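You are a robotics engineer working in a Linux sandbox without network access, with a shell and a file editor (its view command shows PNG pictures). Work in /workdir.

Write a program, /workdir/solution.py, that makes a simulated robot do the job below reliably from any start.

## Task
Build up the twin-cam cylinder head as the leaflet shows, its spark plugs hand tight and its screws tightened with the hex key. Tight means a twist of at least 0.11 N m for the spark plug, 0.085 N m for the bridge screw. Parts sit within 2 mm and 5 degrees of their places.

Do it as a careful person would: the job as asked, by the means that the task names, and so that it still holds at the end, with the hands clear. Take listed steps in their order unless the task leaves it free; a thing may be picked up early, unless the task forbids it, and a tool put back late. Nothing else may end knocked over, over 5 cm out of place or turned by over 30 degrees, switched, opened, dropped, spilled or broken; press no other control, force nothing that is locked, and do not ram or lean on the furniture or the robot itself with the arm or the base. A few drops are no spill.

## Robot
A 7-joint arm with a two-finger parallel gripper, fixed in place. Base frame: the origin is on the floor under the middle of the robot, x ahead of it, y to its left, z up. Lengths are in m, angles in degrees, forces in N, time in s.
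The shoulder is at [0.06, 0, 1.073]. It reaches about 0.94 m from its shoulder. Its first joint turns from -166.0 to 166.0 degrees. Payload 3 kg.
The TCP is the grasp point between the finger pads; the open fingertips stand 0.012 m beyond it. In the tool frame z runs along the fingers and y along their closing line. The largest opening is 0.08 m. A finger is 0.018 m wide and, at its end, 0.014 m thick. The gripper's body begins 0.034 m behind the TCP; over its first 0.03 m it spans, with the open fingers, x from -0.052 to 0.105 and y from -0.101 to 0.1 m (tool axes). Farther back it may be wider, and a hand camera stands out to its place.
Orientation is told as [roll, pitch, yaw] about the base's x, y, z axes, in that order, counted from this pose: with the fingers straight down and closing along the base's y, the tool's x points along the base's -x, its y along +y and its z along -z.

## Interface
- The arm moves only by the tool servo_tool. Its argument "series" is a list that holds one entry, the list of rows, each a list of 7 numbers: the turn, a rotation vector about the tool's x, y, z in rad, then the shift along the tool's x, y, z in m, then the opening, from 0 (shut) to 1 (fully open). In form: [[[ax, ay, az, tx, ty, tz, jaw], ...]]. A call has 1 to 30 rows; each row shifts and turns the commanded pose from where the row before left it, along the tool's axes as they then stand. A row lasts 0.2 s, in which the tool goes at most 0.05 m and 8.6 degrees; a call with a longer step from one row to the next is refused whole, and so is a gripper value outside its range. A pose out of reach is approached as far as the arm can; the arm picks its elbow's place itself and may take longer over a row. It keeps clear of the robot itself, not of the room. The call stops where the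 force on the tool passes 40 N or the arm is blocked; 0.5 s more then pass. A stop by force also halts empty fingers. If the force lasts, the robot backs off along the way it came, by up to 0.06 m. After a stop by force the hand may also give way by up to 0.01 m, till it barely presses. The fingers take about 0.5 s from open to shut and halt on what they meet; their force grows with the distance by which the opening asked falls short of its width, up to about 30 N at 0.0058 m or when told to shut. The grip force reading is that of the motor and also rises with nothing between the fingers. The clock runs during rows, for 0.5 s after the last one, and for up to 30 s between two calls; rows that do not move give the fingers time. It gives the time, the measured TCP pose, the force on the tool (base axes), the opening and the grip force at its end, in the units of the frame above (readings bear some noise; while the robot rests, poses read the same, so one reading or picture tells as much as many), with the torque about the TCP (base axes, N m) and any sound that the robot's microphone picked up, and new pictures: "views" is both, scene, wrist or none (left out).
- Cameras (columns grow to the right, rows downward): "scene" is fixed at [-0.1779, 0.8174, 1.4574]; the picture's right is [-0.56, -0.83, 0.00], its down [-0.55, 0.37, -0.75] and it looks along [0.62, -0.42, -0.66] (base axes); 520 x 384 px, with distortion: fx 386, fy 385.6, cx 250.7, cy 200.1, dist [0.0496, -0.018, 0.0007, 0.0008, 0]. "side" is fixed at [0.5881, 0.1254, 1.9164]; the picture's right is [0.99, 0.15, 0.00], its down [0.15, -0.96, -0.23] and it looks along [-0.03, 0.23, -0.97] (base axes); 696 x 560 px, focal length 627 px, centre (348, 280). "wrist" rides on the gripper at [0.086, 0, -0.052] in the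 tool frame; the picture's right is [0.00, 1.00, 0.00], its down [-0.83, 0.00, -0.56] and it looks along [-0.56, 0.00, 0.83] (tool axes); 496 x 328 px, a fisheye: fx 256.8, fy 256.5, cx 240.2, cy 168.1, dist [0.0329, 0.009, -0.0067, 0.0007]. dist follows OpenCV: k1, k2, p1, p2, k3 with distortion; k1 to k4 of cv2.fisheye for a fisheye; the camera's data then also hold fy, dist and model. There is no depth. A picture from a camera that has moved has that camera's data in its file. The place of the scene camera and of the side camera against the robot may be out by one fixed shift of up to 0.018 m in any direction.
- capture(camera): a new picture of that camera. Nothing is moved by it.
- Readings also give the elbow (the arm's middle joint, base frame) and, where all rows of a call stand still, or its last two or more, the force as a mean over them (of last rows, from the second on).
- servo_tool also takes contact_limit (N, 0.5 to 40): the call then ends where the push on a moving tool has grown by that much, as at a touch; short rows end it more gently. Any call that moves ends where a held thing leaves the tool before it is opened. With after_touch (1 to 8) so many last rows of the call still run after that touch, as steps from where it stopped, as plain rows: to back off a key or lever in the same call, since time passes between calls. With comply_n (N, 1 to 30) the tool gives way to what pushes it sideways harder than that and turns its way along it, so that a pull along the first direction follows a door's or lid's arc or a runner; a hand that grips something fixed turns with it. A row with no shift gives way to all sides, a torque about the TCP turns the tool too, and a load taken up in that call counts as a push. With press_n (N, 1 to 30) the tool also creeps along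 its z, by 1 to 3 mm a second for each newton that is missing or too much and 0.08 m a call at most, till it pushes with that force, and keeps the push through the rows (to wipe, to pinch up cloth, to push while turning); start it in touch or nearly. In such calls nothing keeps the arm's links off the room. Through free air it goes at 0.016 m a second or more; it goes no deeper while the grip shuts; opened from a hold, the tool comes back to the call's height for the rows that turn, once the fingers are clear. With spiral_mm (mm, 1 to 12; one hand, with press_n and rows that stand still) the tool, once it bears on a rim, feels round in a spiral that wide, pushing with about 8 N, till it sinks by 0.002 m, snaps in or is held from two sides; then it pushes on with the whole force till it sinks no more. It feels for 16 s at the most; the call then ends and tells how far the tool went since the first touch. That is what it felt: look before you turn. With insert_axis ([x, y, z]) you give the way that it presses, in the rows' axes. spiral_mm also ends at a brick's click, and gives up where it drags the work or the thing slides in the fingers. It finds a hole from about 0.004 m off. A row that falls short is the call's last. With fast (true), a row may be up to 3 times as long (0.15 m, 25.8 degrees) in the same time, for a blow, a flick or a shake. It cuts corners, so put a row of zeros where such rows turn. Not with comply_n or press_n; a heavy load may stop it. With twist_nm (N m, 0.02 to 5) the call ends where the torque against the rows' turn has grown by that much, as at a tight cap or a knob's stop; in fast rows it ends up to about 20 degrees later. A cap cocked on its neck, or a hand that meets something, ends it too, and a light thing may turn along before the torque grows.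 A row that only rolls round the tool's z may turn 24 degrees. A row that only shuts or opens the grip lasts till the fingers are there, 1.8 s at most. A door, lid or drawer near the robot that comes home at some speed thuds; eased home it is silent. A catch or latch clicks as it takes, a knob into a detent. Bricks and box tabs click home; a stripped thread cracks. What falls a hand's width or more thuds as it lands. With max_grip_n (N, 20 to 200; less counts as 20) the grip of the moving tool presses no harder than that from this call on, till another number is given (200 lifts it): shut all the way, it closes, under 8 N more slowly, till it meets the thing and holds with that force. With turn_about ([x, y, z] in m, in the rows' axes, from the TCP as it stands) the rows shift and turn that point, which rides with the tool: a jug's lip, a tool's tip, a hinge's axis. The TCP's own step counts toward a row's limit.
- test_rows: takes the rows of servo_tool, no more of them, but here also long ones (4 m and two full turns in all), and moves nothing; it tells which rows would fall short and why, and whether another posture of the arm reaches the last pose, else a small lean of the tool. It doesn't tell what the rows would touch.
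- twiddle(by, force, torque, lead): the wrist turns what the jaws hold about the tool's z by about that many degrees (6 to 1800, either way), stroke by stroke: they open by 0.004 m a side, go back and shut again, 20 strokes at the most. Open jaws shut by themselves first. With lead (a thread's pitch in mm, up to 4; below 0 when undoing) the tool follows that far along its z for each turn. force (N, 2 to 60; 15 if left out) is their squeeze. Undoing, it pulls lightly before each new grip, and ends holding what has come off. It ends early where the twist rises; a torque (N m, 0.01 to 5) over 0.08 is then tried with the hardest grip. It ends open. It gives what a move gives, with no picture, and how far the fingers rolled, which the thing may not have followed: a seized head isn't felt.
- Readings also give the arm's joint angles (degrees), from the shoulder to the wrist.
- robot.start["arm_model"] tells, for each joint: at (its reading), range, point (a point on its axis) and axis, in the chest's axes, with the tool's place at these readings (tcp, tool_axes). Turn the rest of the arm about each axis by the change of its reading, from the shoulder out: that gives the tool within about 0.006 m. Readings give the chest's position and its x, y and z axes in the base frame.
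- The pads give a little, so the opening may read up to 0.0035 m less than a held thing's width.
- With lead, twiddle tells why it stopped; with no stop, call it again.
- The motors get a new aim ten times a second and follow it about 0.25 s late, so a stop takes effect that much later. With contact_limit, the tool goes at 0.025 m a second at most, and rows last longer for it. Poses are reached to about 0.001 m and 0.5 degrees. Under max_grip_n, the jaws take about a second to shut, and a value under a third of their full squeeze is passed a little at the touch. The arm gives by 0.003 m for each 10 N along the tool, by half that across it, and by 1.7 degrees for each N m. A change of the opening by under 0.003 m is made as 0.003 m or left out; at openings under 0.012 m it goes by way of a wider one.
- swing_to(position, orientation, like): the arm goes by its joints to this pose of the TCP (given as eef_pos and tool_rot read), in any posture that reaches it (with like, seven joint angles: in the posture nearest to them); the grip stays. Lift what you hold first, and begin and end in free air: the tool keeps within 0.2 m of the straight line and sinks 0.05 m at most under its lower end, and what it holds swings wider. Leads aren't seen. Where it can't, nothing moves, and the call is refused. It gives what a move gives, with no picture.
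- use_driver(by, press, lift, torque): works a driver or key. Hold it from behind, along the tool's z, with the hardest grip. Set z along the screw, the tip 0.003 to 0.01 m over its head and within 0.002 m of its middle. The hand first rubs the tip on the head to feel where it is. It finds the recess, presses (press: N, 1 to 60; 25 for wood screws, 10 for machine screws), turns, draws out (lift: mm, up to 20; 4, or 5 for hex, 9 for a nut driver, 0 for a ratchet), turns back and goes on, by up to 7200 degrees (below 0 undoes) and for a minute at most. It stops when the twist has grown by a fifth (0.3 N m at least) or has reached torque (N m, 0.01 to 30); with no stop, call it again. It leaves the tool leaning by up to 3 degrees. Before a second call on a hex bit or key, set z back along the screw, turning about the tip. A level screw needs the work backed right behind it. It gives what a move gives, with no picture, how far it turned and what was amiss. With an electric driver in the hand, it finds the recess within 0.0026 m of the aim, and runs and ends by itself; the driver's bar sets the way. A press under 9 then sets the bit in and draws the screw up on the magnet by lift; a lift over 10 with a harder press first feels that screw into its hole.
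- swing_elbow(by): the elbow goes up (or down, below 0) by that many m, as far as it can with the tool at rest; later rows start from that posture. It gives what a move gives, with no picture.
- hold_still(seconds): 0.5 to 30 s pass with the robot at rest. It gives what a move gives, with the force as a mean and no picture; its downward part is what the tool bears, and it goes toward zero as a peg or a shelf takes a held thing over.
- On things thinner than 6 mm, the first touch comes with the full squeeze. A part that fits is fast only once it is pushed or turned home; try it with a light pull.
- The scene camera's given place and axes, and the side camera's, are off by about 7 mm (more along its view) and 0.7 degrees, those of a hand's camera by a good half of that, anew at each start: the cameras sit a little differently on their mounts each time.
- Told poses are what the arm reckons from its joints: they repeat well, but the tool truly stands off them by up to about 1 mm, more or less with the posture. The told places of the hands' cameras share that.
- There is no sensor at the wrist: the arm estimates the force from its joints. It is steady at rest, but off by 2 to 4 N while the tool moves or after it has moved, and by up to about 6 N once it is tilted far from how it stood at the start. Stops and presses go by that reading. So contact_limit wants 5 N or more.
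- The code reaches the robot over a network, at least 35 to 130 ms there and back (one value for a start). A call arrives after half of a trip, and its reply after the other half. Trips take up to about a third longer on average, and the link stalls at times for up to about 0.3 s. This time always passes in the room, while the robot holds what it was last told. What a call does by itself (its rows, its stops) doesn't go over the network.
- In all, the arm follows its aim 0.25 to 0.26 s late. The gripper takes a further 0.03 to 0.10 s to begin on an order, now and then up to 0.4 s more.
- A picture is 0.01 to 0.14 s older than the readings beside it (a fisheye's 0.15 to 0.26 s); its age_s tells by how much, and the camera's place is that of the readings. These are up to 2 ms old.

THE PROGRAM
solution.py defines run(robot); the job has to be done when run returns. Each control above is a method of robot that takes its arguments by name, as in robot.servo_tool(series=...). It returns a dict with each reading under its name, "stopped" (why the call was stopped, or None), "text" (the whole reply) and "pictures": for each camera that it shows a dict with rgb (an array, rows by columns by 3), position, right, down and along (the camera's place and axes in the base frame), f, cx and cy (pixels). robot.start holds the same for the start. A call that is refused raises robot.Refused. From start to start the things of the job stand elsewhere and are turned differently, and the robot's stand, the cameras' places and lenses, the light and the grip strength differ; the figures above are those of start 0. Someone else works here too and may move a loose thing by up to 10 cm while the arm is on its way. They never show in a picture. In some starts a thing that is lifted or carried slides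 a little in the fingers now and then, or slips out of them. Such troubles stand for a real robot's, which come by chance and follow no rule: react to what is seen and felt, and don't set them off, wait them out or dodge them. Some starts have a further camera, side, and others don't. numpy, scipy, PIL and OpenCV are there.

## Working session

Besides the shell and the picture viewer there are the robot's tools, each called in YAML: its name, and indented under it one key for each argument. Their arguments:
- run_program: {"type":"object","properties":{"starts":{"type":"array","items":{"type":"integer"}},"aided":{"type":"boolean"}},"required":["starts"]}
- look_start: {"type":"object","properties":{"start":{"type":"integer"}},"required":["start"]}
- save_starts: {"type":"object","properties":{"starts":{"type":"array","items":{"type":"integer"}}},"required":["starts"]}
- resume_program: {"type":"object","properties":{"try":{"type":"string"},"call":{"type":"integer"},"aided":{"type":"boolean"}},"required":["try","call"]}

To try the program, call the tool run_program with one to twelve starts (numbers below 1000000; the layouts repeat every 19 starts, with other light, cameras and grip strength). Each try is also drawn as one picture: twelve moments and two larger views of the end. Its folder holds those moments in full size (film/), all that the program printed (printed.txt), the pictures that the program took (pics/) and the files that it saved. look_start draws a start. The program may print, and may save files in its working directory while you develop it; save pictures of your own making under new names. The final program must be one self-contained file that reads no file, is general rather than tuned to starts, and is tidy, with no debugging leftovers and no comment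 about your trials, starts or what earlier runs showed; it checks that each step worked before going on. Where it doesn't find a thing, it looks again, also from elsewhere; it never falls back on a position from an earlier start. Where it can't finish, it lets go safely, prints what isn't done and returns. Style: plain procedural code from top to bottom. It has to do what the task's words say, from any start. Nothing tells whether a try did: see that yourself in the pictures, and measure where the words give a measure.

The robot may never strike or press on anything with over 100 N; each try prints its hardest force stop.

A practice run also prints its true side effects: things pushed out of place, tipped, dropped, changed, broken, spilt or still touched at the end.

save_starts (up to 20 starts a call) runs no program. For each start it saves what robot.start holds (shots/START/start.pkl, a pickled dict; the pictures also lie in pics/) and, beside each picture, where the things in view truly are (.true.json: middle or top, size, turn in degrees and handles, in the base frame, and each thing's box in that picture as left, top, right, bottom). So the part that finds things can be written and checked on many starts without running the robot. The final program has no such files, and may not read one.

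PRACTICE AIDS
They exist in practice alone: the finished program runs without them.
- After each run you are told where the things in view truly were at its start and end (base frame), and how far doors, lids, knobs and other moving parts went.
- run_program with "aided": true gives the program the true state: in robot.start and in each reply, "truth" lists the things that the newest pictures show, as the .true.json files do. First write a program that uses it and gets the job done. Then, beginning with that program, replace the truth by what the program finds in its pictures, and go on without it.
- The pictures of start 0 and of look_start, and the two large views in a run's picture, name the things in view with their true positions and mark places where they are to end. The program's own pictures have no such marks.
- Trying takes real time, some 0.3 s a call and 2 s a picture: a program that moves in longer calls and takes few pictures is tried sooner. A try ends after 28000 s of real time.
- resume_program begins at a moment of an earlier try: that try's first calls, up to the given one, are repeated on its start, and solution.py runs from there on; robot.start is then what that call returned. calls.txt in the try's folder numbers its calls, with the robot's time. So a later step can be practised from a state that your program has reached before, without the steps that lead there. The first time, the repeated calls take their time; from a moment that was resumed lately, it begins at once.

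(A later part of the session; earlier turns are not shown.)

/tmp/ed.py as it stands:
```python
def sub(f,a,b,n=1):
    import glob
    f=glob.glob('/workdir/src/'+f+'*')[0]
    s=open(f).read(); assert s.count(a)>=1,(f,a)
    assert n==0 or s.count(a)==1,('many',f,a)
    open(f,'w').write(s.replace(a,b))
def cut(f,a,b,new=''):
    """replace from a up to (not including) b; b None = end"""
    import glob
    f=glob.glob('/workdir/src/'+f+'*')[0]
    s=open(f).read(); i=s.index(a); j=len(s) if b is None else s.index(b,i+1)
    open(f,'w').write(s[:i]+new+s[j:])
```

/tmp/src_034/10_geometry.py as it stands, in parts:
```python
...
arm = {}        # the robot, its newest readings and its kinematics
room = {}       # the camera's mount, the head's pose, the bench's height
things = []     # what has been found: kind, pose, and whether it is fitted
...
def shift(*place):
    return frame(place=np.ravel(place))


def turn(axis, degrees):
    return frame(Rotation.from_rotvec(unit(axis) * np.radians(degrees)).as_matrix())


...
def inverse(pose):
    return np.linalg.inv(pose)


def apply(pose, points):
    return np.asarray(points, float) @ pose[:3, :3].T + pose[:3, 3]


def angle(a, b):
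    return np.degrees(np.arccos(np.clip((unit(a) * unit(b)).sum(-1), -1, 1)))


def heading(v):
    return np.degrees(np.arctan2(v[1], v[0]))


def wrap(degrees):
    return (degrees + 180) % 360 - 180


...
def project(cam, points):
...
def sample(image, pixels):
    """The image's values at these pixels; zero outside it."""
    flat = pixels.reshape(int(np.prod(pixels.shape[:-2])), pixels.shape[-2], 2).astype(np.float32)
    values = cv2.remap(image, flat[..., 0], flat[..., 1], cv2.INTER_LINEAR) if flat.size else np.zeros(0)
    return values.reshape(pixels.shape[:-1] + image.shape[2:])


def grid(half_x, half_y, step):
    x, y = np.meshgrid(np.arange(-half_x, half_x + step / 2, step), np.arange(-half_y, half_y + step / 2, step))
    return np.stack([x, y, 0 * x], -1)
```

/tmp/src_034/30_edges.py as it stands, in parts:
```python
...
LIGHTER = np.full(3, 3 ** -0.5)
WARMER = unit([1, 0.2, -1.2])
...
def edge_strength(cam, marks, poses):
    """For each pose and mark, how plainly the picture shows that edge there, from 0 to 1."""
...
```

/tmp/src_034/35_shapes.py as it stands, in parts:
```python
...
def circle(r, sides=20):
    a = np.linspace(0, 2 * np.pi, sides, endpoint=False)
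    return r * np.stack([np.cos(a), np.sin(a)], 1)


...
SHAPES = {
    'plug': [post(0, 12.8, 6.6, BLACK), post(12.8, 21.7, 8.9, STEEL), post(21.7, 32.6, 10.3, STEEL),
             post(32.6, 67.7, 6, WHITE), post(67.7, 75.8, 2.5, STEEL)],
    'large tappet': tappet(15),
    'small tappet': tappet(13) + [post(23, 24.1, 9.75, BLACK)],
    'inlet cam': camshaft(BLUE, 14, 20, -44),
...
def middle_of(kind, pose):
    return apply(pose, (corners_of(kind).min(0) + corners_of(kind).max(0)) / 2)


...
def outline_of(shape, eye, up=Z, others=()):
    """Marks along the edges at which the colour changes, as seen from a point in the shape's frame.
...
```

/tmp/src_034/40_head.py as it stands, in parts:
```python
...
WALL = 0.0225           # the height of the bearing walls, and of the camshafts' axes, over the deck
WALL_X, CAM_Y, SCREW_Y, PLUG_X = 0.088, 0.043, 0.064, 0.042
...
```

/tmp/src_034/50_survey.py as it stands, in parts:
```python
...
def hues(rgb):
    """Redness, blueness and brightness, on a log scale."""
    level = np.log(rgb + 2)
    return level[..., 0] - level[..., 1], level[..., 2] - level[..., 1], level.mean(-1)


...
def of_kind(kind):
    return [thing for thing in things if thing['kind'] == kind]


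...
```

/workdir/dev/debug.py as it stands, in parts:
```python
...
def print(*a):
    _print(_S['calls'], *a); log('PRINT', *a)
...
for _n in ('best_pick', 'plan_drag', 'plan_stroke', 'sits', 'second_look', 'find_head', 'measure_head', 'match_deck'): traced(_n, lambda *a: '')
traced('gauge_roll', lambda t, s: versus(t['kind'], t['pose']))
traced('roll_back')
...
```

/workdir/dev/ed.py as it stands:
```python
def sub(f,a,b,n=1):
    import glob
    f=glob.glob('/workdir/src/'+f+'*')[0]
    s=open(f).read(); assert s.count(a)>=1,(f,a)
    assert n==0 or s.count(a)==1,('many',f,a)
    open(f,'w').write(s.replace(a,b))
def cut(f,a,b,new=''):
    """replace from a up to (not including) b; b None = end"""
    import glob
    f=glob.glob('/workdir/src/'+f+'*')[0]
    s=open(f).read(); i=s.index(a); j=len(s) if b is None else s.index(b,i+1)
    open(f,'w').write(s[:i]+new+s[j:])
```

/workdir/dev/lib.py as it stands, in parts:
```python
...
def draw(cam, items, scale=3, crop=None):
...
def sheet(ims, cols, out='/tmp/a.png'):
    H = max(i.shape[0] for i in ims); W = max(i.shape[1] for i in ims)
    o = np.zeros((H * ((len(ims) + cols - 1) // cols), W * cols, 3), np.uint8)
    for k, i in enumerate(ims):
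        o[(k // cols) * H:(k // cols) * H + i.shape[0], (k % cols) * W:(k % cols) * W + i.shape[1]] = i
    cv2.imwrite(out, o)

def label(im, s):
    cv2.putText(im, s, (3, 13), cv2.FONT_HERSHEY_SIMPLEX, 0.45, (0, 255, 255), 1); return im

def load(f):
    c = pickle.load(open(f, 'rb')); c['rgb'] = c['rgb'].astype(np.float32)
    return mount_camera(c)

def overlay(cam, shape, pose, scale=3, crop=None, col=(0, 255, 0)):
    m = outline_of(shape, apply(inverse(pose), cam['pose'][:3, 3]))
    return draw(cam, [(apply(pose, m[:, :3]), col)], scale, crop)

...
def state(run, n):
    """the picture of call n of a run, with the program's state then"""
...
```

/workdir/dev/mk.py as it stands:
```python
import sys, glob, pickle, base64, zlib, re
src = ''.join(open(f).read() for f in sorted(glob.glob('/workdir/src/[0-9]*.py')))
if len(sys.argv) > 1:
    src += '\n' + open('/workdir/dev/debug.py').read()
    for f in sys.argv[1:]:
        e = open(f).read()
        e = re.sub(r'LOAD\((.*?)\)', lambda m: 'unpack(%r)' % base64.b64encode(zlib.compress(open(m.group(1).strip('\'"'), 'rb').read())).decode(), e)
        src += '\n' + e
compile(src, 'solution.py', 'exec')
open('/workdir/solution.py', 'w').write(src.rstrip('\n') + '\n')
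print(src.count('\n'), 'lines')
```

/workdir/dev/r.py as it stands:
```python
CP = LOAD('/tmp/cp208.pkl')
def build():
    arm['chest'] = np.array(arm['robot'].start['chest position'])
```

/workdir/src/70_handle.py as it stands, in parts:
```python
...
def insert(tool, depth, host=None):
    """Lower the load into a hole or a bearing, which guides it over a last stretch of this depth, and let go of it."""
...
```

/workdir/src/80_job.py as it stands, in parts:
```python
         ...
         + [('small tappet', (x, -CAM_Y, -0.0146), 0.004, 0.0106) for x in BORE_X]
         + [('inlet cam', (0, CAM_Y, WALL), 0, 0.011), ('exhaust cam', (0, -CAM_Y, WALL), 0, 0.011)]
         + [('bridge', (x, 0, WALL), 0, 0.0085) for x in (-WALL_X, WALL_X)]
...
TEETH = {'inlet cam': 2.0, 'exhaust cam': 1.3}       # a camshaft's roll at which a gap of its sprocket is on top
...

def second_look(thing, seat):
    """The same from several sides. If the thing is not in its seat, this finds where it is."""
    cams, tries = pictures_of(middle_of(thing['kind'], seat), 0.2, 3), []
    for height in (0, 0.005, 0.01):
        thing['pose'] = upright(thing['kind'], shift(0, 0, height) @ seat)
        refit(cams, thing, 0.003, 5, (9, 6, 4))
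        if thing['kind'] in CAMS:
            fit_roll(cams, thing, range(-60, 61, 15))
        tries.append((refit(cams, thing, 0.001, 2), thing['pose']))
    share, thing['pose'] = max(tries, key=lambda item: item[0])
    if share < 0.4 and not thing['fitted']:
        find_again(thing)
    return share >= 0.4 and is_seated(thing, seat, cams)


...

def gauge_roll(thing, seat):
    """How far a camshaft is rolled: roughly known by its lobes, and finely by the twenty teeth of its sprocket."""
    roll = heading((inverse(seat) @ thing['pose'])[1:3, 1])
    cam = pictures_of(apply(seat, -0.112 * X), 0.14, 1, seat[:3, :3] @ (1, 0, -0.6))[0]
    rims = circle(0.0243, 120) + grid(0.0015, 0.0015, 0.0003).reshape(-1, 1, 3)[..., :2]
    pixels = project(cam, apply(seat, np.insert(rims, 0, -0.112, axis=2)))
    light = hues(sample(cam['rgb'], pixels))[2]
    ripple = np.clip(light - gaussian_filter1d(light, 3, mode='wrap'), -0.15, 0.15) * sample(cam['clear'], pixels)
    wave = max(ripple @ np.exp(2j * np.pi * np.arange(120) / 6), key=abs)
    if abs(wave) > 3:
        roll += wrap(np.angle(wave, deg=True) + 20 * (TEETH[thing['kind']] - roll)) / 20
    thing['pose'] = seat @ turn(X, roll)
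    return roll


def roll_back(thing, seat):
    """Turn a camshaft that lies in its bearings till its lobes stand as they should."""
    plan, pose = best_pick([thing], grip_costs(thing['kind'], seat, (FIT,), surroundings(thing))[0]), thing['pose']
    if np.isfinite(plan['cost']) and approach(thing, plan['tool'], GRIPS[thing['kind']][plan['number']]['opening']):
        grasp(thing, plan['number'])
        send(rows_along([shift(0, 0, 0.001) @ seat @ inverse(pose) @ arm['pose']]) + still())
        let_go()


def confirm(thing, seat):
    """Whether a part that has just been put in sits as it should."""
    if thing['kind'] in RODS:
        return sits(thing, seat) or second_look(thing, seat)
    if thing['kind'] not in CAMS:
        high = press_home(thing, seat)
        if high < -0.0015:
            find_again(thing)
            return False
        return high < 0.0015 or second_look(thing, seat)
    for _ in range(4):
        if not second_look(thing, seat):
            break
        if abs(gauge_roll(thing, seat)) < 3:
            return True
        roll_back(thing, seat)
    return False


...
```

View /tmp/a.png

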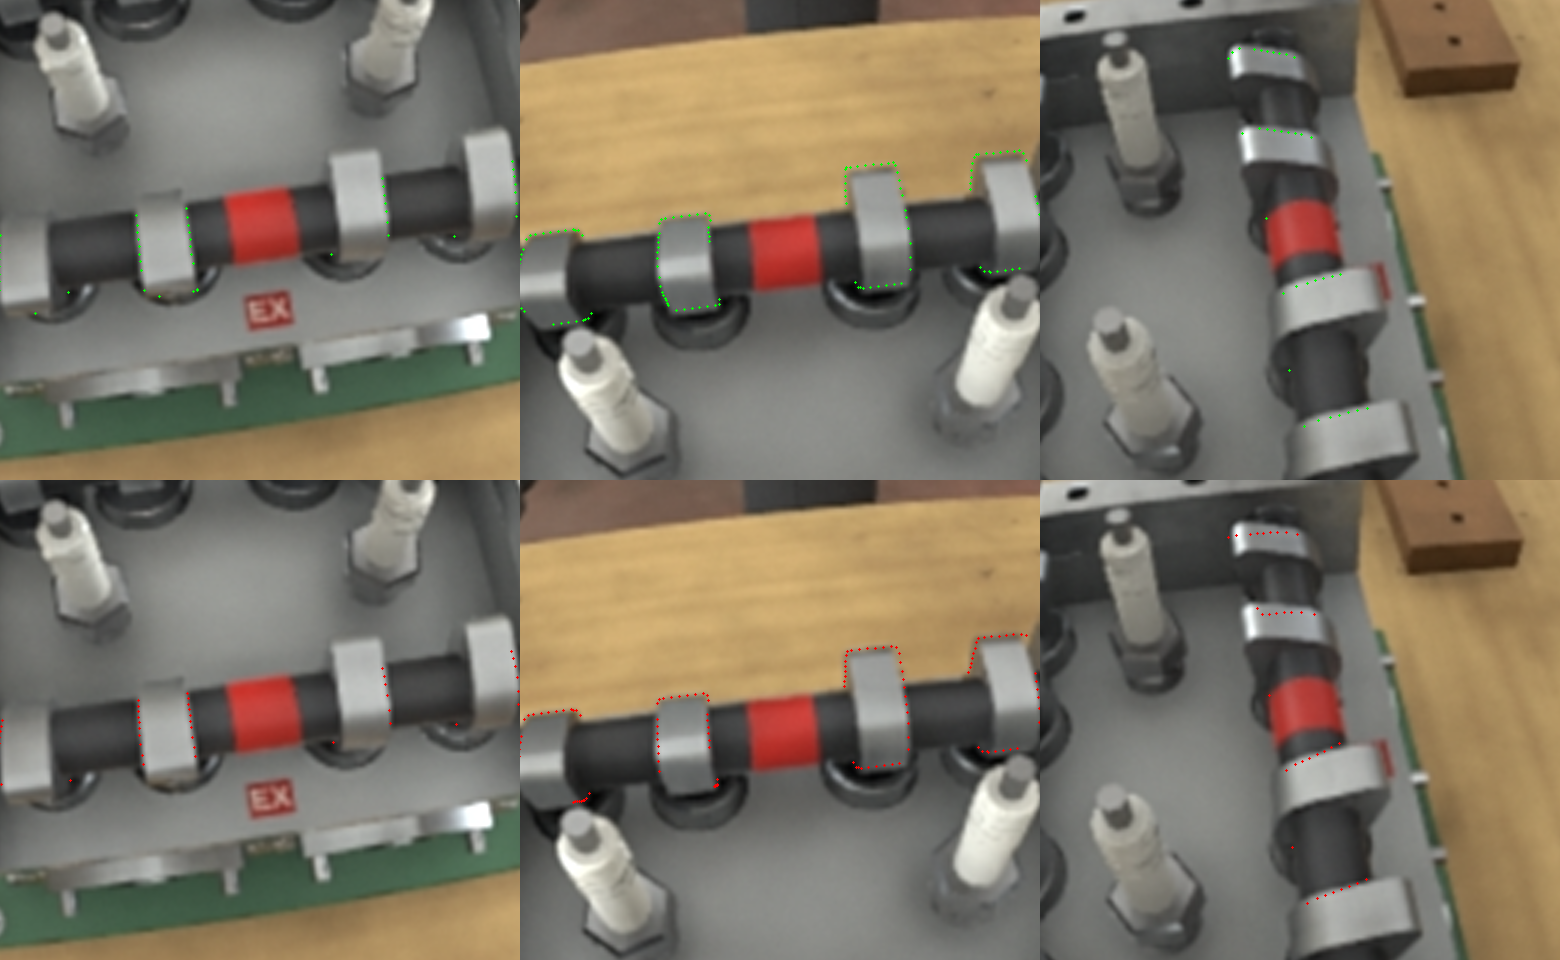

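```bash
cd /workdir/dev; export OMP_NUM_THREADS=1 OPENBLAS_NUM_THREADS=1; grep -n "gauge_roll -> \(-18\|20\.\)" ../runs/03*/log.txt; cat > t103.py <<'EOF'
from lib import *
import re, os
data=[]
for d in sorted(glob.glob('/workdir/runs/03[1-8]_*')):
    if not os.path.exists(d+'/log.txt'): continue
    last=None
    for l in open(d+'/log.txt'):
        m=re.match(r'\s*(\d+)\s+\d+\s+refit -> ([\d.]+) (inlet cam|exhaust cam)<.*\[cam(\d+) cam(\d+) cam(\d+)\] ',l)
        if m: last=m
        g=re.match(r'\s*(\d+)\s+\d+\s+gauge_roll -> (\S+)',l)
        if g:
            run=os.path.basename(d)+'/'
            cams=[state(run,int(n)) for n in (*last.groups()[3:],g.group(1))]
            for c in cams: c['rgb']=c['rgb'].astype(np.uint8); c['clear']=c['clear'].astype(np.uint8)
            data.append(dict(run=run,n=int(g.group(1)),kind=last.group(3),roll=float(g.group(2)),cams=cams,room=dict(room),things=[dict(t) for t in things]))
pickle.dump(data,open('/tmp/rolls.pkl','wb')); print(len(data))
EOF
python3 t103.py; cat > t104.py <<'EOF'
from lib import *
data=pickle.load(open('/tmp/rolls.pkl','rb'))
def contrast(cam,kind,pose,others,mode):
    eye=apply(inverse(pose),cam['pose'][:3,3])
    marks=outline_of(SHAPES[kind][-4:],eye)
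    marks=marks[np.hypot(marks[:,1],marks[:,2])>0.013]
    out=0
    for ch in (LIGHTER,-LIGHTER,WARMER,-WARMER):
        marks[:,6:]=ch; out=np.maximum(out,edge_strength(cam,marks,pose[None]))
    return out.mean()
res=[]
for d in data:
    room.clear(); room.update(d['room']); things[:]=d['things']; arm['load']=None
    for c in d['cams']: c['rgb']=c['rgb'].astype(np.float32); c['clear']=c['clear'].astype(np.float32)
    th=of_kind(d['kind'])[0]; seat=room['head']@shift(0,CAM_Y if d['kind']=='inlet cam' else -CAM_Y,WALL)
    r0=d['roll']+(18 if d['roll']<-12 else 0)
    cur=heading((inverse(seat) @ th['pose'])[1:3, 1])
    sc=np.array([[contrast(c,d['kind'],th['pose']@turn(X,r0+18*k-cur),None,0) for k in (-2,-1,0,1,2)] for c in d['cams']])
    s=sc[:3].mean(0); s4=sc.mean(0)
    res.append((s[2]/np.delete(s,2).max(),s4[2]/np.delete(s4,2).max(),cur-r0))
    if res[-1][0]<1.12 or abs(cur-r0)>6: print(d['run'],d['n'],d['kind'],'%.1f coarse %.1f'%(r0,cur),s.round(3),s4.round(3))
res=np.array(res); print(np.percentile(res,[0,2,10,50,90,100],axis=0).round(2))
EOF
python3 t104.py
```

```text
../runs/031_start56/log.txt:463: 423  1256    gauge_roll -> -18.88 TRUE-me [-1.1 -0.2 -0.4] tilt 1 me 18.9
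../runs/031_start56/log.txt:478: 441  1309    gauge_roll -> 20.56 TRUE-me [-0.1 -0.2 -0.4] tilt 21 me 20.6
117
031_start44/ 383 inlet cam -1.3 coarse 3.1 [0.575 0.751 0.787 0.759 0.555] [0.542 0.652 0.74  0.657 0.484]
031_start44/ 407 exhaust cam 0.5 coarse 0.3 [0.559 0.691 0.776 0.762 0.596] [0.489 0.617 0.725 0.666 0.501]
031_start44/ 756 inlet cam -1.2 coarse 1.9 [0.542 0.724 0.782 0.75  0.519] [0.501 0.621 0.734 0.64  0.453]
031_start44/ 765 exhaust cam 0.3 coarse 0.5 [0.585 0.697 0.774 0.711 0.566] [0.511 0.622 0.735 0.645 0.489]
031_start45/ 351 inlet cam -1.4 coarse -1.3 [0.546 0.674 0.716 0.613 0.486] [0.55  0.62  0.635 0.55  0.419]
031_start45/ 373 exhaust cam 0.2 coarse -2.5 [0.5   0.609 0.762 0.691 0.584] [0.412 0.501 0.686 0.553 0.48 ]
031_start45/ 715 inlet cam 1.6 coarse 3.7 [0.552 0.71  0.738 0.625 0.507] [0.54  0.61  0.657 0.537 0.429]
031_start45/ 724 exhaust cam 0.5 coarse -1.2 [0.575 0.717 0.819 0.753 0.654] [0.474 0.584 0.73  0.616 0.55 ]
031_start53/ 327 inlet cam -1.5 coarse 1.3 [0.617 0.661 0.702 0.67  0.583] [0.532 0.573 0.722 0.653 0.562]
031_start53/ 351 exhaust cam -1.0 coarse -2.7 [0.444 0.686 0.757 0.751 0.6  ] [0.433 0.65  0.764 0.657 0.513]
031_start53/ 633 inlet cam -3.7 coarse -2.2 [0.508 0.703 0.778 0.713 0.574] [0.493 0.612 0.747 0.696 0.549]
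031_start53/ 651 inlet cam -0.8 coarse 2.7 [0.528 0.713 0.79  0.707 0.616] [0.491 0.608 0.748 0.675 0.579]
031_start53/ 660 exhaust cam -0.7 coarse -0.7 [0.588 0.713 0.838 0.754 0.559] [0.528 0.654 0.813 0.662 0.501]
031_start54/ 397 inlet cam -1.8 coarse 2.5 [0.643 0.673 0.723 0.692 0.572] [0.543 0.576 0.722 0.642 0.55 ]
031_start54/ 422 exhaust cam 2.1 coarse -4.7 [0.591 0.72  0.808 0.724 0.578] [0.544 0.666 0.806 0.629 0.512]
031_start55/ 435 inlet cam -4.4 coarse 1.5 [0.556 0.668 0.731 0.661 0.53 ] [0.569 0.608 0.714 0.624 0.52 ]
031_start55/ 452 inlet cam 1.2 coarse 3.2 [0.561 0.726 0.778 0.691 0.531] [0.539 0.653 0.759 0.628 0.52 ]
031_start55/ 474 exhaust cam 0.1 coarse 1.0 [0.526 0.683 0.757 0.715 0.566] [0.525 0.649 0.716 0.644 0.5  ]
031_start55/ 722 exhaust cam 0.4 coarse 0.3 [0.62  0.739 0.816 0.7   0.571] [0.585 0.669 0.753 0.643 0.515]
031_start56/ 337 inlet cam -4.3 coarse -1.1 [0.459 0.565 0.618 0.528 0.518] [0.458 0.54  0.658 0.523 0.506]Traceback (most recent call last):
  File "/workdir/dev/t104.py", line 15, in <module>
    th=of_kind(d['kind'])[0]; seat=room['head']@shift(0,CAM_Y if d['kind']=='inlet cam' else -CAM_Y,WALL)
       ~~~~~~~~~~~~~~~~~~^^^
IndexError: list index out of range
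```

```bash
cd /workdir/dev; export OMP_NUM_THREADS=1 OPENBLAS_NUM_THREADS=1; cat > t104.py <<'EOF'
from lib import *
data=pickle.load(open('/tmp/rolls.pkl','rb'))
def contrast(cam,kind,pose,rmin,soft):
    eye=apply(inverse(pose),cam['pose'][:3,3])
    marks=outline_of(SHAPES[kind],eye)
    marks=marks[(np.hypot(marks[:,1],marks[:,2])>rmin)&(abs(marks[:,0])<0.07)]
    if soft: marks=marks[abs(marks[:,3])<0.5] if soft==1 else marks
    out=0
    for ch in (LIGHTER,-LIGHTER,WARMER,-WARMER):
        marks[:,6:]=ch; out=np.maximum(out,edge_strength(cam,marks,pose[None]))
    return out.mean() if len(marks) else 0
res=[];S=[]
for d in data:
    room.clear(); room.update(d['room']); things[:]=d['things']; arm['load']=None
    for c in d['cams']: c['rgb']=c['rgb'].astype(np.float32); c['clear']=c['clear'].astype(np.float32)
    seat=room['head']@shift(0,CAM_Y if d['kind']=='inlet cam' else -CAM_Y,WALL)
    r0=d['roll']+(18 if d['roll']<-12 else 0)
    th=of_kind(d['kind'])
    cur=heading((inverse(seat) @ th[0]['pose'])[1:3, 1]) if th else r0
    base=th[0]['pose']@turn(X,-cur) if th else seat
    sc=np.array([[[contrast(c,d['kind'],base@turn(X,r0+18*k),*v) for k in (-2,-1,0,1,2)] for c in d['cams']] for v in ((0.013,0),(0.016,0),(0.013,1),(0.016,1))])
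    S.append((d['run'],d['n'],d['kind'],r0,cur,sc))
pickle.dump(S,open('/tmp/rollsc.pkl','wb'))
for v in range(4):
  for nm,w in (('3',[1,1,1,0]),('4',[1,1,1,1]),('end',[0,0,0,1]),('4w',[1,1,1,2])):
    s=np.array([np.array(w)@x[5][v] for x in S]); r=s[:,2]/np.delete(s,2,1).max(1)
    print(v,nm,np.percentile(r,[0,2,10,50,90]).round(2),(r<1).sum())
print(np.sort([x[4]-x[3] for x in S]).round(0))
EOF
python3 t104.py
```

```text
0 3 [0.97 1.   1.03 1.09 1.14] 3
0 4 [1.03 1.06 1.1  1.16 1.23] 0
0 end [0.64 0.81 1.13 1.38 1.59] 5
0 4w [1.   1.07 1.12 1.2  1.3 ] 0
1 3 [0.95 0.97 1.03 1.11 1.2 ] 9
1 4 [0.97 1.04 1.11 1.2  1.3 ] 1
1 end [0.54 0.81 1.09 1.41 1.7 ] 8
1 4w [0.92 1.05 1.11 1.25 1.38] 1
2 3 [0.99 1.01 1.03 1.07 1.13] 1
2 4 [1.05 1.06 1.08 1.15 1.22] 0
2 end [0.88 0.95 1.1  1.3  1.53] 4
2 4w [1.06 1.08 1.11 1.19 1.27] 0
3 3 [1.02 1.04 1.06 1.13 1.2 ] 0
3 4 [1.07 1.08 1.12 1.21 1.3 ] 0
3 end [0.82 0.99 1.11 1.34 1.64] 4
3 4w [1.08 1.1  1.16 1.25 1.38] 0
[-19.  -9.  -7.  -5.  -4.  -4.  -3.  -3.  -3.  -3.  -3.  -3.  -2.  -2.  -2.  -2.  -2.  -2.  -2.  -2.  -2.  -1.  -1.  -1.  -1.  -1.  -1.  -1.  -1.  -1.  -1.  -1.  -1.
  -0.  -0.  -0.  -0.  -0.  -0.  -0.  -0.  -0.  -0.  -0.  -0.  -0.   0.   0.   0.   0.   0.   0.   0.   0.   0.   0.   0.   0.   0.   0.   0.   0.   1.   1.   1.   1.
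   1.   1.   1.   1.   1.   1.   1.   1.   1.   1.   1.   1.   1.   1.   1.   2.   2.   2.   2.   2.   2.   2.   2.   3.   3.   3.   3.   3.   3.   3.   3.   3.   3.
   3.   3.   4.   4.   4.   4.   4.   4.   4.   5.   5.   5.   5.   6.   6.   6.   7.   8.]
```

```bash
cd /workdir; cat > /tmp/e.py <<'EOF'
import sys; sys.path.insert(0,'/workdir/dev')
from ed import *
sub('80', '''def second_look(thing, seat):
    """The same from several sides. If the thing is not in its seat, this finds where it is."""
    cams, tries = pictures_of(middle_of(thing['kind'], seat), 0.2, 3), []
''', '''def second_look(thing, seat, cams=None):
    """The same from several sides. If the thing is not in its seat, this finds where it is."""
    cams, tries = cams or pictures_of(middle_of(thing['kind'], seat), 0.2, 3), []
''')
cut('80', 'def gauge_roll(', 'def roll_back(', '''def lobe_contrast(cam, kind, pose):
    """How plainly a picture shows the noses of a camshaft's lobes where this pose puts them, on any background."""
    marks = outline_of(SHAPES[kind], apply(inverse(pose), cam['pose'][:3, 3]))
    noses = marks[(abs(marks[:, 0]) < 0.07) & (np.hypot(marks[:, 1], marks[:, 2]) > 0.016) & (abs(marks[:, 3]) < 0.5)]
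    if not len(noses):
        return 0.0
    return np.max([edge_strength(cam, np.hstack([noses[:, :6], np.tile(change, (len(noses), 1))]), pose[None])
                   for change in (LIGHTER, -LIGHTER, WARMER, -WARMER)], 0).mean()


def gauge_roll(thing, seat, cams):
    """How far a camshaft is rolled: roughly known by its lobes, and finely by the twenty teeth of its sprocket."""
    kind, roll = thing['kind'], heading((inverse(seat) @ thing['pose'])[1:3, 1])
    cam = pictures_of(apply(seat, -0.112 * X), 0.14, 1, seat[:3, :3] @ (1, 0, -0.6))[0]
    rims = circle(0.0243, 120) + grid(0.0015, 0.0015, 0.0003).reshape(-1, 1, 3)[..., :2]
    pixels = project(cam, apply(seat, np.insert(rims, 0, -0.112, axis=2)))
    light = hues(sample(cam['rgb'], pixels))[2]
    ripple = np.clip(light - gaussian_filter1d(light, 3, mode='wrap'), -0.15, 0.15) * sample(cam['clear'], pixels)
    wave = max(ripple @ np.exp(2j * np.pi * np.arange(120) / 6), key=abs)
    if abs(wave) > 3:
        steps = wrap(np.angle(wave, deg=True) + 20 * (TEETH[kind] - roll)) / 20 + np.array([0, -18, 18])
        roll += max(steps, key=lambda step: sum(lobe_contrast(view, kind, thing['pose'] @ turn(X, step))
                                                for view in cams + [cam]))
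    thing['pose'] = seat @ turn(X, roll)
    return roll


''')
sub('80', '''        if not second_look(thing, seat):
            break
        if abs(gauge_roll(thing, seat)) < 3:
''', '''        cams = pictures_of(middle_of(thing['kind'], seat), 0.2, 3)
        if not second_look(thing, seat, cams):
            break
        if abs(gauge_roll(thing, seat, cams)) < 3:
''')
EOF
python3 /tmp/e.py; sed -i "s/traced('gauge_roll', lambda t, s: /traced('gauge_roll', lambda t, s, c: /" dev/debug.py
cd dev; export OMP_NUM_THREADS=1 OPENBLAS_NUM_THREADS=1; cat > t105.py <<'EOF'
from lib import *
data=pickle.load(open('/tmp/rolls.pkl','rb'))
out=[]
for d in data:
    room.clear(); room.update(d['room']); things[:]=d['things']; arm['load']=None
    for c in d['cams']: c['rgb']=c['rgb'].astype(np.float32); c['clear']=c['clear'].astype(np.float32)
    seat=room['head']@shift(0,CAM_Y if d['kind']=='inlet cam' else -CAM_Y,WALL)
    th=of_kind(d['kind'])
    if not th: continue
    pictures_of=lambda *a:[d['cams'][3]]
    r=gauge_roll(th[0],seat,d['cams'][:3])
    if abs(r-d['roll'])>0.3: print(d['run'],d['n'],d['roll'],r)
print('done')
EOF
python3 t105.py; grep -n "gauge_roll\|second_look" fake.py
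```

```text
44:         sits=lambda t,s:True,gauge_roll=lambda t,s:(G['pictures_of'](apply(s,-0.112*X),0.14,1,s[:3,:3]@(1,0,-0.6)),0.0)[1],fit_roll=lambda *a:0,is_seated=lambda *a:True,print=lambda *a:say('PRINT',*a))Traceback (most recent call last):
  File "/workdir/dev/t105.py", line 11, in <module>
    r=gauge_roll(th[0],seat,d['cams'][:3])
  File "/workdir/src/80_job.py", line 133, in gauge_roll
    cam = pictures_of(apply(seat, -0.112 * X), 0.14, 1, seat[:3, :3] @ (1, 0, -0.6))[0]
          ~~~~~~~~~~~^^^^^^^^^^^^^^^^^^^^^^^^^^^^^^^^^^^^^^^^^^^^^^^^^^^^^^^^^^^^^^^
  File "/workdir/src/65_move.py", line 69, in pictures_of
    costs = tool_costs(views, np.full(len(views), 0.08), maps) + np.repeat([0, 3], len(views) // 2)
            ~~~~~~~~~~^^^^^^^^^^^^^^^^^^^^^^^^^^^^^^^^^^^^^^^^
  File "/workdir/src/60_plan.py", line 111, in tool_costs
    joints, reached = solve_joints(tools[good])
                      ~~~~~~~~~~~~^^^^^^^^^^^^^
  File "/workdir/src/20_arm.py", line 48, in solve_joints
    low, high = np.array(arm['model']['range']).T + [[7], [-7]]
                         ~~~^^^^^^^^^
KeyError: 'model'
```

```bash
cd /workdir/dev; export OMP_NUM_THREADS=1 OPENBLAS_NUM_THREADS=1; sed -i 's/    pictures_of=lambda \*a:\[d\[.cams.\]\[3\]\]/    gauge_roll.__globals__["pictures_of"]=lambda *a:[d["cams"][3]]/' t105.py; python3 t105.py; sed -i 's/gauge_roll=lambda t,s:/gauge_roll=lambda t,s,c:/' fake.py; grep -n "second_look\|refit\|shown" fake.py | cut -c1-250
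```

```text
031_start44/ 383 -1.339 1.96051280411503
031_start44/ 756 -1.151 2.148514462026878
031_start45/ 351 -1.354 1.9463852589350241
031_start45/ 698 -3.984 -0.6844996681287348
031_start45/ 715 1.626 4.925604639202109
031_start53/ 327 -1.489 1.8106192922539512
031_start53/ 633 -3.684 -0.38434000239100796
031_start53/ 651 -0.7987 2.5012599142111878
031_start54/ 397 -1.76 1.539633317388383
031_start55/ 435 -4.365 -1.0650466680899469
031_start55/ 452 1.214 4.514329013787534
031_start55/ 712 1.16 4.460371040801976
031_start56/ 337 -4.317 -1.0172273323522116
031_start56/ 423 -18.88 -0.8806470043430004
031_start56/ 753 -1.053 2.2473018677359047
031_start59/ 338 -4.172 -0.8722723931545531
031_start59/ 356 -1.788 1.5122127799806873
031_start59/ 776 -1.022 2.2784361222485043
031_start61/ 562 -0.3014 2.9985615318131957
031_start61/ 1060 1.705 5.00531944371474
031_start66/ 432 4.456 7.755628330172213
031_start66/ 797 -3.787 -0.48672964995420437
031_start68/ 358 -6.903 -3.6033699585616814
031_start68/ 376 -0.5774 2.7225718144063737
031_start68/ 736 -0.8177 2.482335586053973
031_start76/ 331 -0.6362 2.6637711287660415
031_start76/ 773 -0.8414 2.4585845225618224
031_start84/ 451 -2.99 0.3099772719411429
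031_start84/ 1128 -3.606 -0.30594593844309026
031_start84/ 1145 1.979 5.279487382514134
038_start208/ 839 -15.41 2.5869743159516254
done
43:G.update(send=fsend,call=fcall,look=lambda *a:None,refit=lambda *a,**k:1.0,gauge=lambda c:0.0,grasp=fgrasp,lower=flower,find_again=ffind,locate=lambda *a:1.0,
```

```bash
cd /workdir/dev; export OMP_NUM_THREADS=1 OPENBLAS_NUM_THREADS=1; sed -i 's/locate=lambda \*a:1.0,/locate=lambda *a:1.0,shown=lambda *a:1.0,/' fake.py; awk '$1>=762 && $1<=775' ../runs/038_start208/all.txt | cut -c1-250; cat > t106.py <<'EOF'
from lib import *
ims=[]
for n in (766,768,770,772,776,778):
    try:
        cam=state('038_start208/',n)
    except Exception as e: print(n,e); continue
    if arm['load']: ims.append(label(overlay(cam,SHAPES['key'],cam['tool']@arm['held'],1),str(n)))
    else: ims.append(label(draw(cam,[],1),str(n)))
sheet(ims,3)
EOF
python3 t106.py
```

```text
762 servo_tool 2606.5 <182.1 -150.6 29.0|-0.21 0.77 -0.60> rot [  0.4 -52.9  14.8] F [-1.6 -1.2  0.2] T [-0.03, 0.46, 0.12] open 79.9 g 0.1 J [ -56   25   21  128  100   32 -146] {'contact_limit': 6} 14 
763 servo_tool 2607.9 <182.2 -150.5 29.1|-0.21 0.77 -0.60> rot [  0.4 -52.9  14.8] F [-1.6 -1.2  0.2] T [-0.03, 0.46, 0.12] open 74.0 g 40.3 J [ -56   25   21  128  100   32 -146] {} 3 
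764 servo_tool 2609.2 <182.2 -151.1 74.1|-0.22 0.77 -0.60> rot [  0.5 -52.9  14.8] F [-1.4 -0.9 -2. ] T [0.2, 0.18, 0.06] open 74.0 g 40.5 J [ -56   18   22  131   96   33 -139] {} 4 
765 servo_tool 2612.9 <385.6 120.1 91.2|-0.08 0.80 -0.60> rot [ -0.2 -53.1   5.7] F [-1.2  0.4 -1. ] T [-0.22, 0.4, -0.17] open 74.0 g 39.8 J [-37  79   2  29  51  41 -73] {} 13 
766 servo_tool 2613.9 <385.7 120.0 91.4|-0.08 0.79 -0.60> rot [ -0.2 -53.    5.7] F [-1.2  0.3 -1.1] T [-0.21, 0.39, -0.16] open 74.0 g 40.6 J [-37  79   2  29  51  41 -73] {'views': 'wrist'} 2 
767 servo_tool 2615.5 <386.5 97.3 88.1|-0.08 0.81 -0.57> rot [  0.6 -54.9   4.5] F [-0.8 -0.7 -1. ] T [0.04, 0.46, 0.03] open 74.0 g 39.8 J [-40  67   7  50  58  34 -86] {} 3 
768 servo_tool 2616.5 <386.6 97.4 87.9|-0.08 0.81 -0.57> rot [  0.6 -54.9   4.5] F [-0.8 -0.7 -1.1] T [0.05, 0.46, 0.03] open 74.0 g 40.1 J [-40  67   7  50  58  34 -86] {'views': 'wrist'} 2 
769 servo_tool 2622.3 <419.6 33.6 71.5|0.31 0.48 -0.82> rot [ -0.2  35.1 146.8] F [-1.6  0.8 -1.3] T [0.12, 0.08, -0.07] open 74.0 g 40.7 J [ -37   57    0   69    8   19 -191] {} 25 
770 servo_tool 2623.3 <419.6 33.7 71.6|0.31 0.49 -0.82> rot [ -0.3  35.1 146.8] F [-1.6  0.7 -1.2] T [0.14, 0.08, -0.07] open 74.0 g 39.7 J [ -37   57    0   69    8   19 -191] {'views': 'wrist'} 2 
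771 servo_tool 2629.4 <283.0 66.1 46.7|0.19 0.29 -0.94> rot [ -0.2 -20.1 -32.7] F [-2.4  1.5 -0.2] T [-0.09, 0.02, -0.02] open 74.0 g 39.8 J [ -3  60 -36  72  43  40 -15] {} 27 
772 servo_tool 2630.3 <283.2 65.9 46.5|0.19 0.29 -0.94> rot [ -0.2 -20.1 -32.6] F [-2.5  1.4 -0.1] T [-0.08, 0.02, -0.01] open 74.0 g 39.8 J [ -3  61 -36  72  43  40 -15] {'views': 'wrist'} 2 
773 servo_tool 2632.7 <339.2 8.4 39.9|0.17 0.24 -0.96> rot [-13.  -11.3  13.3] F [-2.1  2.   0. ] T [-0.27, 0.15, -0.03] open 0.0 g 31.0 J [-12  56 -30  77  36  39 -64] {} 16 stopped in row 8: the held thing left the tool; the commanded pose is now t
774 servo_tool 2634.3 <339.5 8.3 39.9|0.17 0.24 -0.96> rot [-13.  -11.3  13.2] F [-2.4  2.  -0.1] T [-0.28, 0.13, -0.03] open 79.6 g 0.0 J [-12  56 -30  77  36  39 -64] {} 3 
775 servo_tool 2639.5 <350.1 -14.1 76.3|0.20 0.28 -0.94> rot [  0.   20.2 144.3] F [-1.4  1.2 -0.2] T [-0.2, 0.26, 0.09] open 79.6 g 0.2 J [ -30   44   -7   86    8   30 -185] {} 22 
```

View /tmp/a.png

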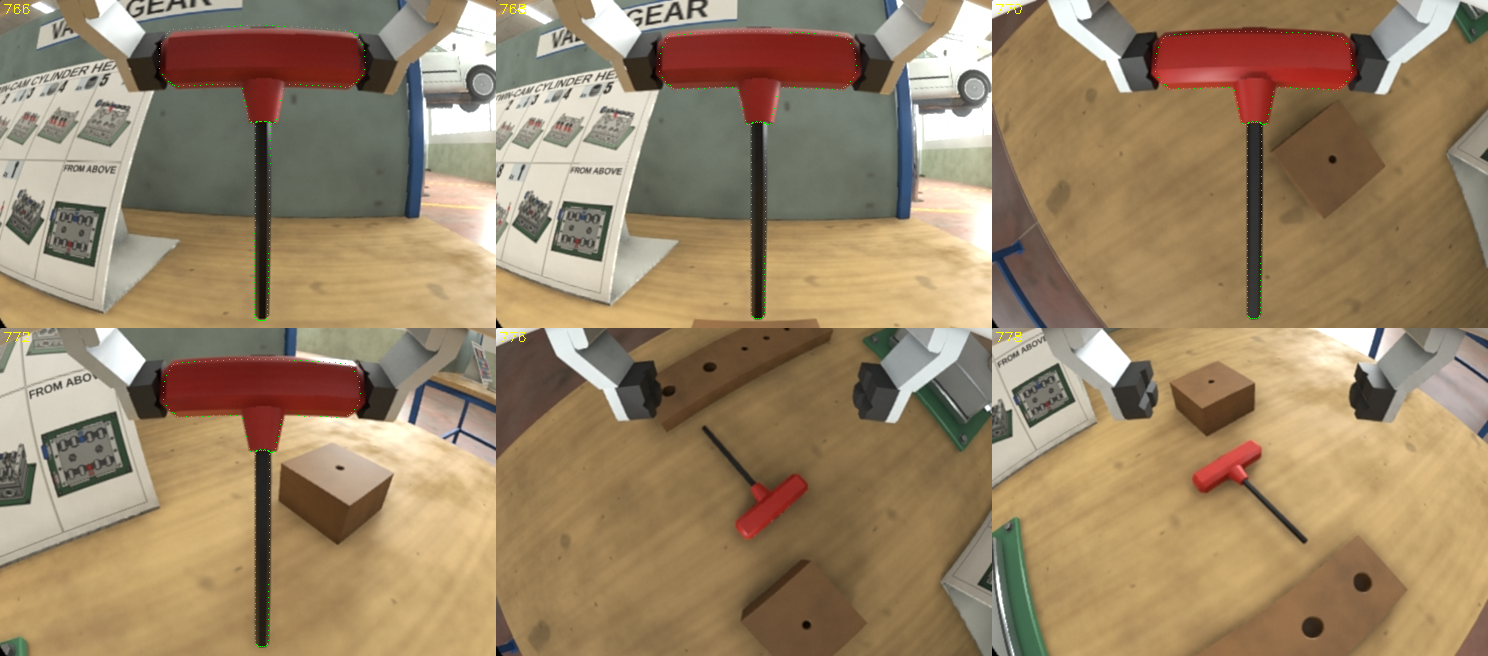

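```bash
cd /workdir; python3 dev/mk.py dev/r.py
```

```text
2498 lines
```

resume_program:
  try: "034_start208"
  call: 717

```text
start 208: the program ran to its end; ended at 2703 s after 68 calls; force stops 0; side effects: none; picture: runs/039_start208/film.png
truly, at the start (base frame, m): large tappet middle [0.921, 0.118, 0.752], turned 145.0 degrees; large tappet middle [0.576, -0.002, 0.752], turned 156.0 degrees; large tappet middle [0.584, 0.168, 0.752], turned 69.0 degrees; large tappet middle [0.842, -0.01, 0.752], turned -91.0 degrees; small tappet middle [0.492, 0.157, 0.752], turned 54.0 degrees; small tappet middle [0.589, 0.114, 0.752], turned 85.0 degrees; small tappet middle [0.492, -0.016, 0.752], turned -83.0 degrees; small tappet middle [0.499, 0.271, 0.752], turned -91.0 degrees; inlet camshaft middle [0.69, 0.188, 0.776], turned -90.0 degrees; exhaust camshaft middle [0.58, 0.339, 0.758], turned -80.0 degrees; bearing bridge middle [0.744, -0.281, 0.749], turned 88.0 degrees; bearing bridge middle [0.56, -0.162, 0.749], turned 156.0 degrees; spark plug middle [0.481, -0.331, 0.75], turned -25.0 degrees; spark plug middle [0.545, -0.557, 0.75], turned -141.0 degrees; bridge screw middle [0.725, -0.382, 0.744], turned -34.0 degrees; bridge screw middle [0.497, -0.448, 0.744], turned -167.0 degrees
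truly, at the end (base frame, m): large tappet middle [0.753, -0.125, 0.819], turned -70.0 degrees; large tappet middle [0.753, -0.075, 0.819], turned -55.0 degrees; large tappet middle [0.753, -0.041, 0.819], turned 39.0 degrees; large tappet middle [0.753, -0.159, 0.819], turned 178.0 degrees; small tappet middle [0.667, -0.041, 0.819], turned 65.0 degrees; small tappet middle [0.667, -0.16, 0.819], turned -134.0 degrees; small tappet middle [0.667, -0.076, 0.819], turned 67.0 degrees; small tappet middle [0.667, -0.125, 0.819], turned -32.0 degrees; inlet camshaft middle [0.753, -0.087, 0.844], turned -90.0 degrees; exhaust camshaft middle [0.667, -0.092, 0.844], turned -90.0 degrees; bearing bridge middle [0.71, -0.012, 0.853], turned 89.0 degrees; bearing bridge middle [0.71, -0.188, 0.853], turned 89.0 degrees; spark plug middle [0.71, -0.058, 0.848], turned 122.0 degrees; spark plug middle [0.71, -0.142, 0.848], turned 170.0 degrees; bridge screw middle [0.646, -0.012, 0.853], turned -177.0 degrees; bridge screw middle [0.774, -0.012, 0.853], turned -155.0 degrees
785 end t=2703 cpu=30
```

```bash
cd /workdir; python3 dev/mk.py; W=200 dev/lg 039_start208 0 9999 'forget\|look_round\|recover\|refit.*inlet\|refit.*exhaust\|refit.*key' | head -70
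```

```text
2388 lines
 717 0 return_key
 717 0 put_aside ..
 717 0 stow <181.6 -144.5 32.1|0 0 -1>
 717 0 insert <181.6 -144.5 32.1|0 0 -1> 0.011 block<276.6 -144.3 -81.9|0 0 1>
 719 2521 gauge -> 0.0006336 cam719 held-nominal [ 1.1 0.2 -4. ]
 721 2524 refit -> 0.8758 block<276.0 -145.4 -81.9|0 0 1> [cam721] 
 726 2532 lower -> 0.001018 <181.1 -146.0 29.2|0.01 -0.01 -1> off [-0.8 -0.8 1. ]
 734 2552 best_pick -> {cost=7.293 thing=key<190.3 -147.0 27.4|0.11 -0.01 0.99> number=24 tool=<191.6 -144.9 29.1|-0.46 -0.69 -0.56> way=} 
 734 2552 approach key<190.3 -147.0 27.4|0.11 -0.01 0.99> <191.6 -144.9 29.1|-0.46 -0.69 -0.56> 0.08 
 739 2564 lower -> 3.744e-05 <192.4 -145.1 29.3|-0.46 -0.69 -0.57> off [-0.8 -0.7 0. ]
 740 2565 grasp -> None grip(use 1 w 74) n24 open 74.0
 741 2566 stow <385.6 100.6 32.0|-0.08 0.79 -0.60>
 741 2566 insert <385.6 100.6 32.0|-0.08 0.79 -0.60> 0.03 stand<385.3 103.1 -81.8|0 0 1>
 743 2573 gauge -> 0.0006736 cam743 held-nominal [-2. 0.1 2.1]
 751 2594 refit -> 0.8264 stand<385.9 102.8 -81.7|0 0 1> [cam747 cam749 cam751] 
 751 2594 insert <386.2 100.4 32.1|-0.08 0.80 -0.60> 0.03
 753 2599 gauge -> 0.0004327 cam753 held-nominal [-3.2 0.3 3.6]
 759 2609 lower -> 0.0009757 <387.2 95.2 32.3|-0.07 0.82 -0.57> off [-0.4 -0.3 1. ]
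 773 2648 second_look -> True 
 775 2665 gauge_roll -> -0.6961 
 782 2687 second_look -> True 
 784 2699 gauge_roll -> 2.485 
 784 2699 wind_up
 785 2703 PRINT end t=2703 cpu=30
```

```bash
cd /workdir/dev; export OMP_NUM_THREADS=1 OPENBLAS_NUM_THREADS=1; (python3 fake.py 3 | tail -3) & (python3 fake.py 18 | tail -3); wait; cd ..; awk 'length>120{print FILENAME": "FNR}' src/*.py; rm -rf /tmp/src_040; cp -r src /tmp/src_040; python3 dev/mk.py dev/none.py
```

```text
18 59 s: plu plu lar lar lar lar~ down [-280. -151.] lar sma sma sma sma inl exh bri down [-338. -112.] bri (4s) DRAG3 bridge [181.  33.] [60. -2.] 10 bri scr scr scr scr~ down [-390. -126.] scr key~ stow key stow key~ stow
3 87 s: plu (4s) DRAG3 plug [  40. -115.] [ 57. -19.] 21 plu~ down [-403.  -50.] plu lar lar lar lar sma sma sma sma inl stow inl exh bri bri scr scr~ down [-380. -124.] scr scr~ down [-380. -124.] scr scr~ down [-382. -123.] scr key stow
2496 lines
```

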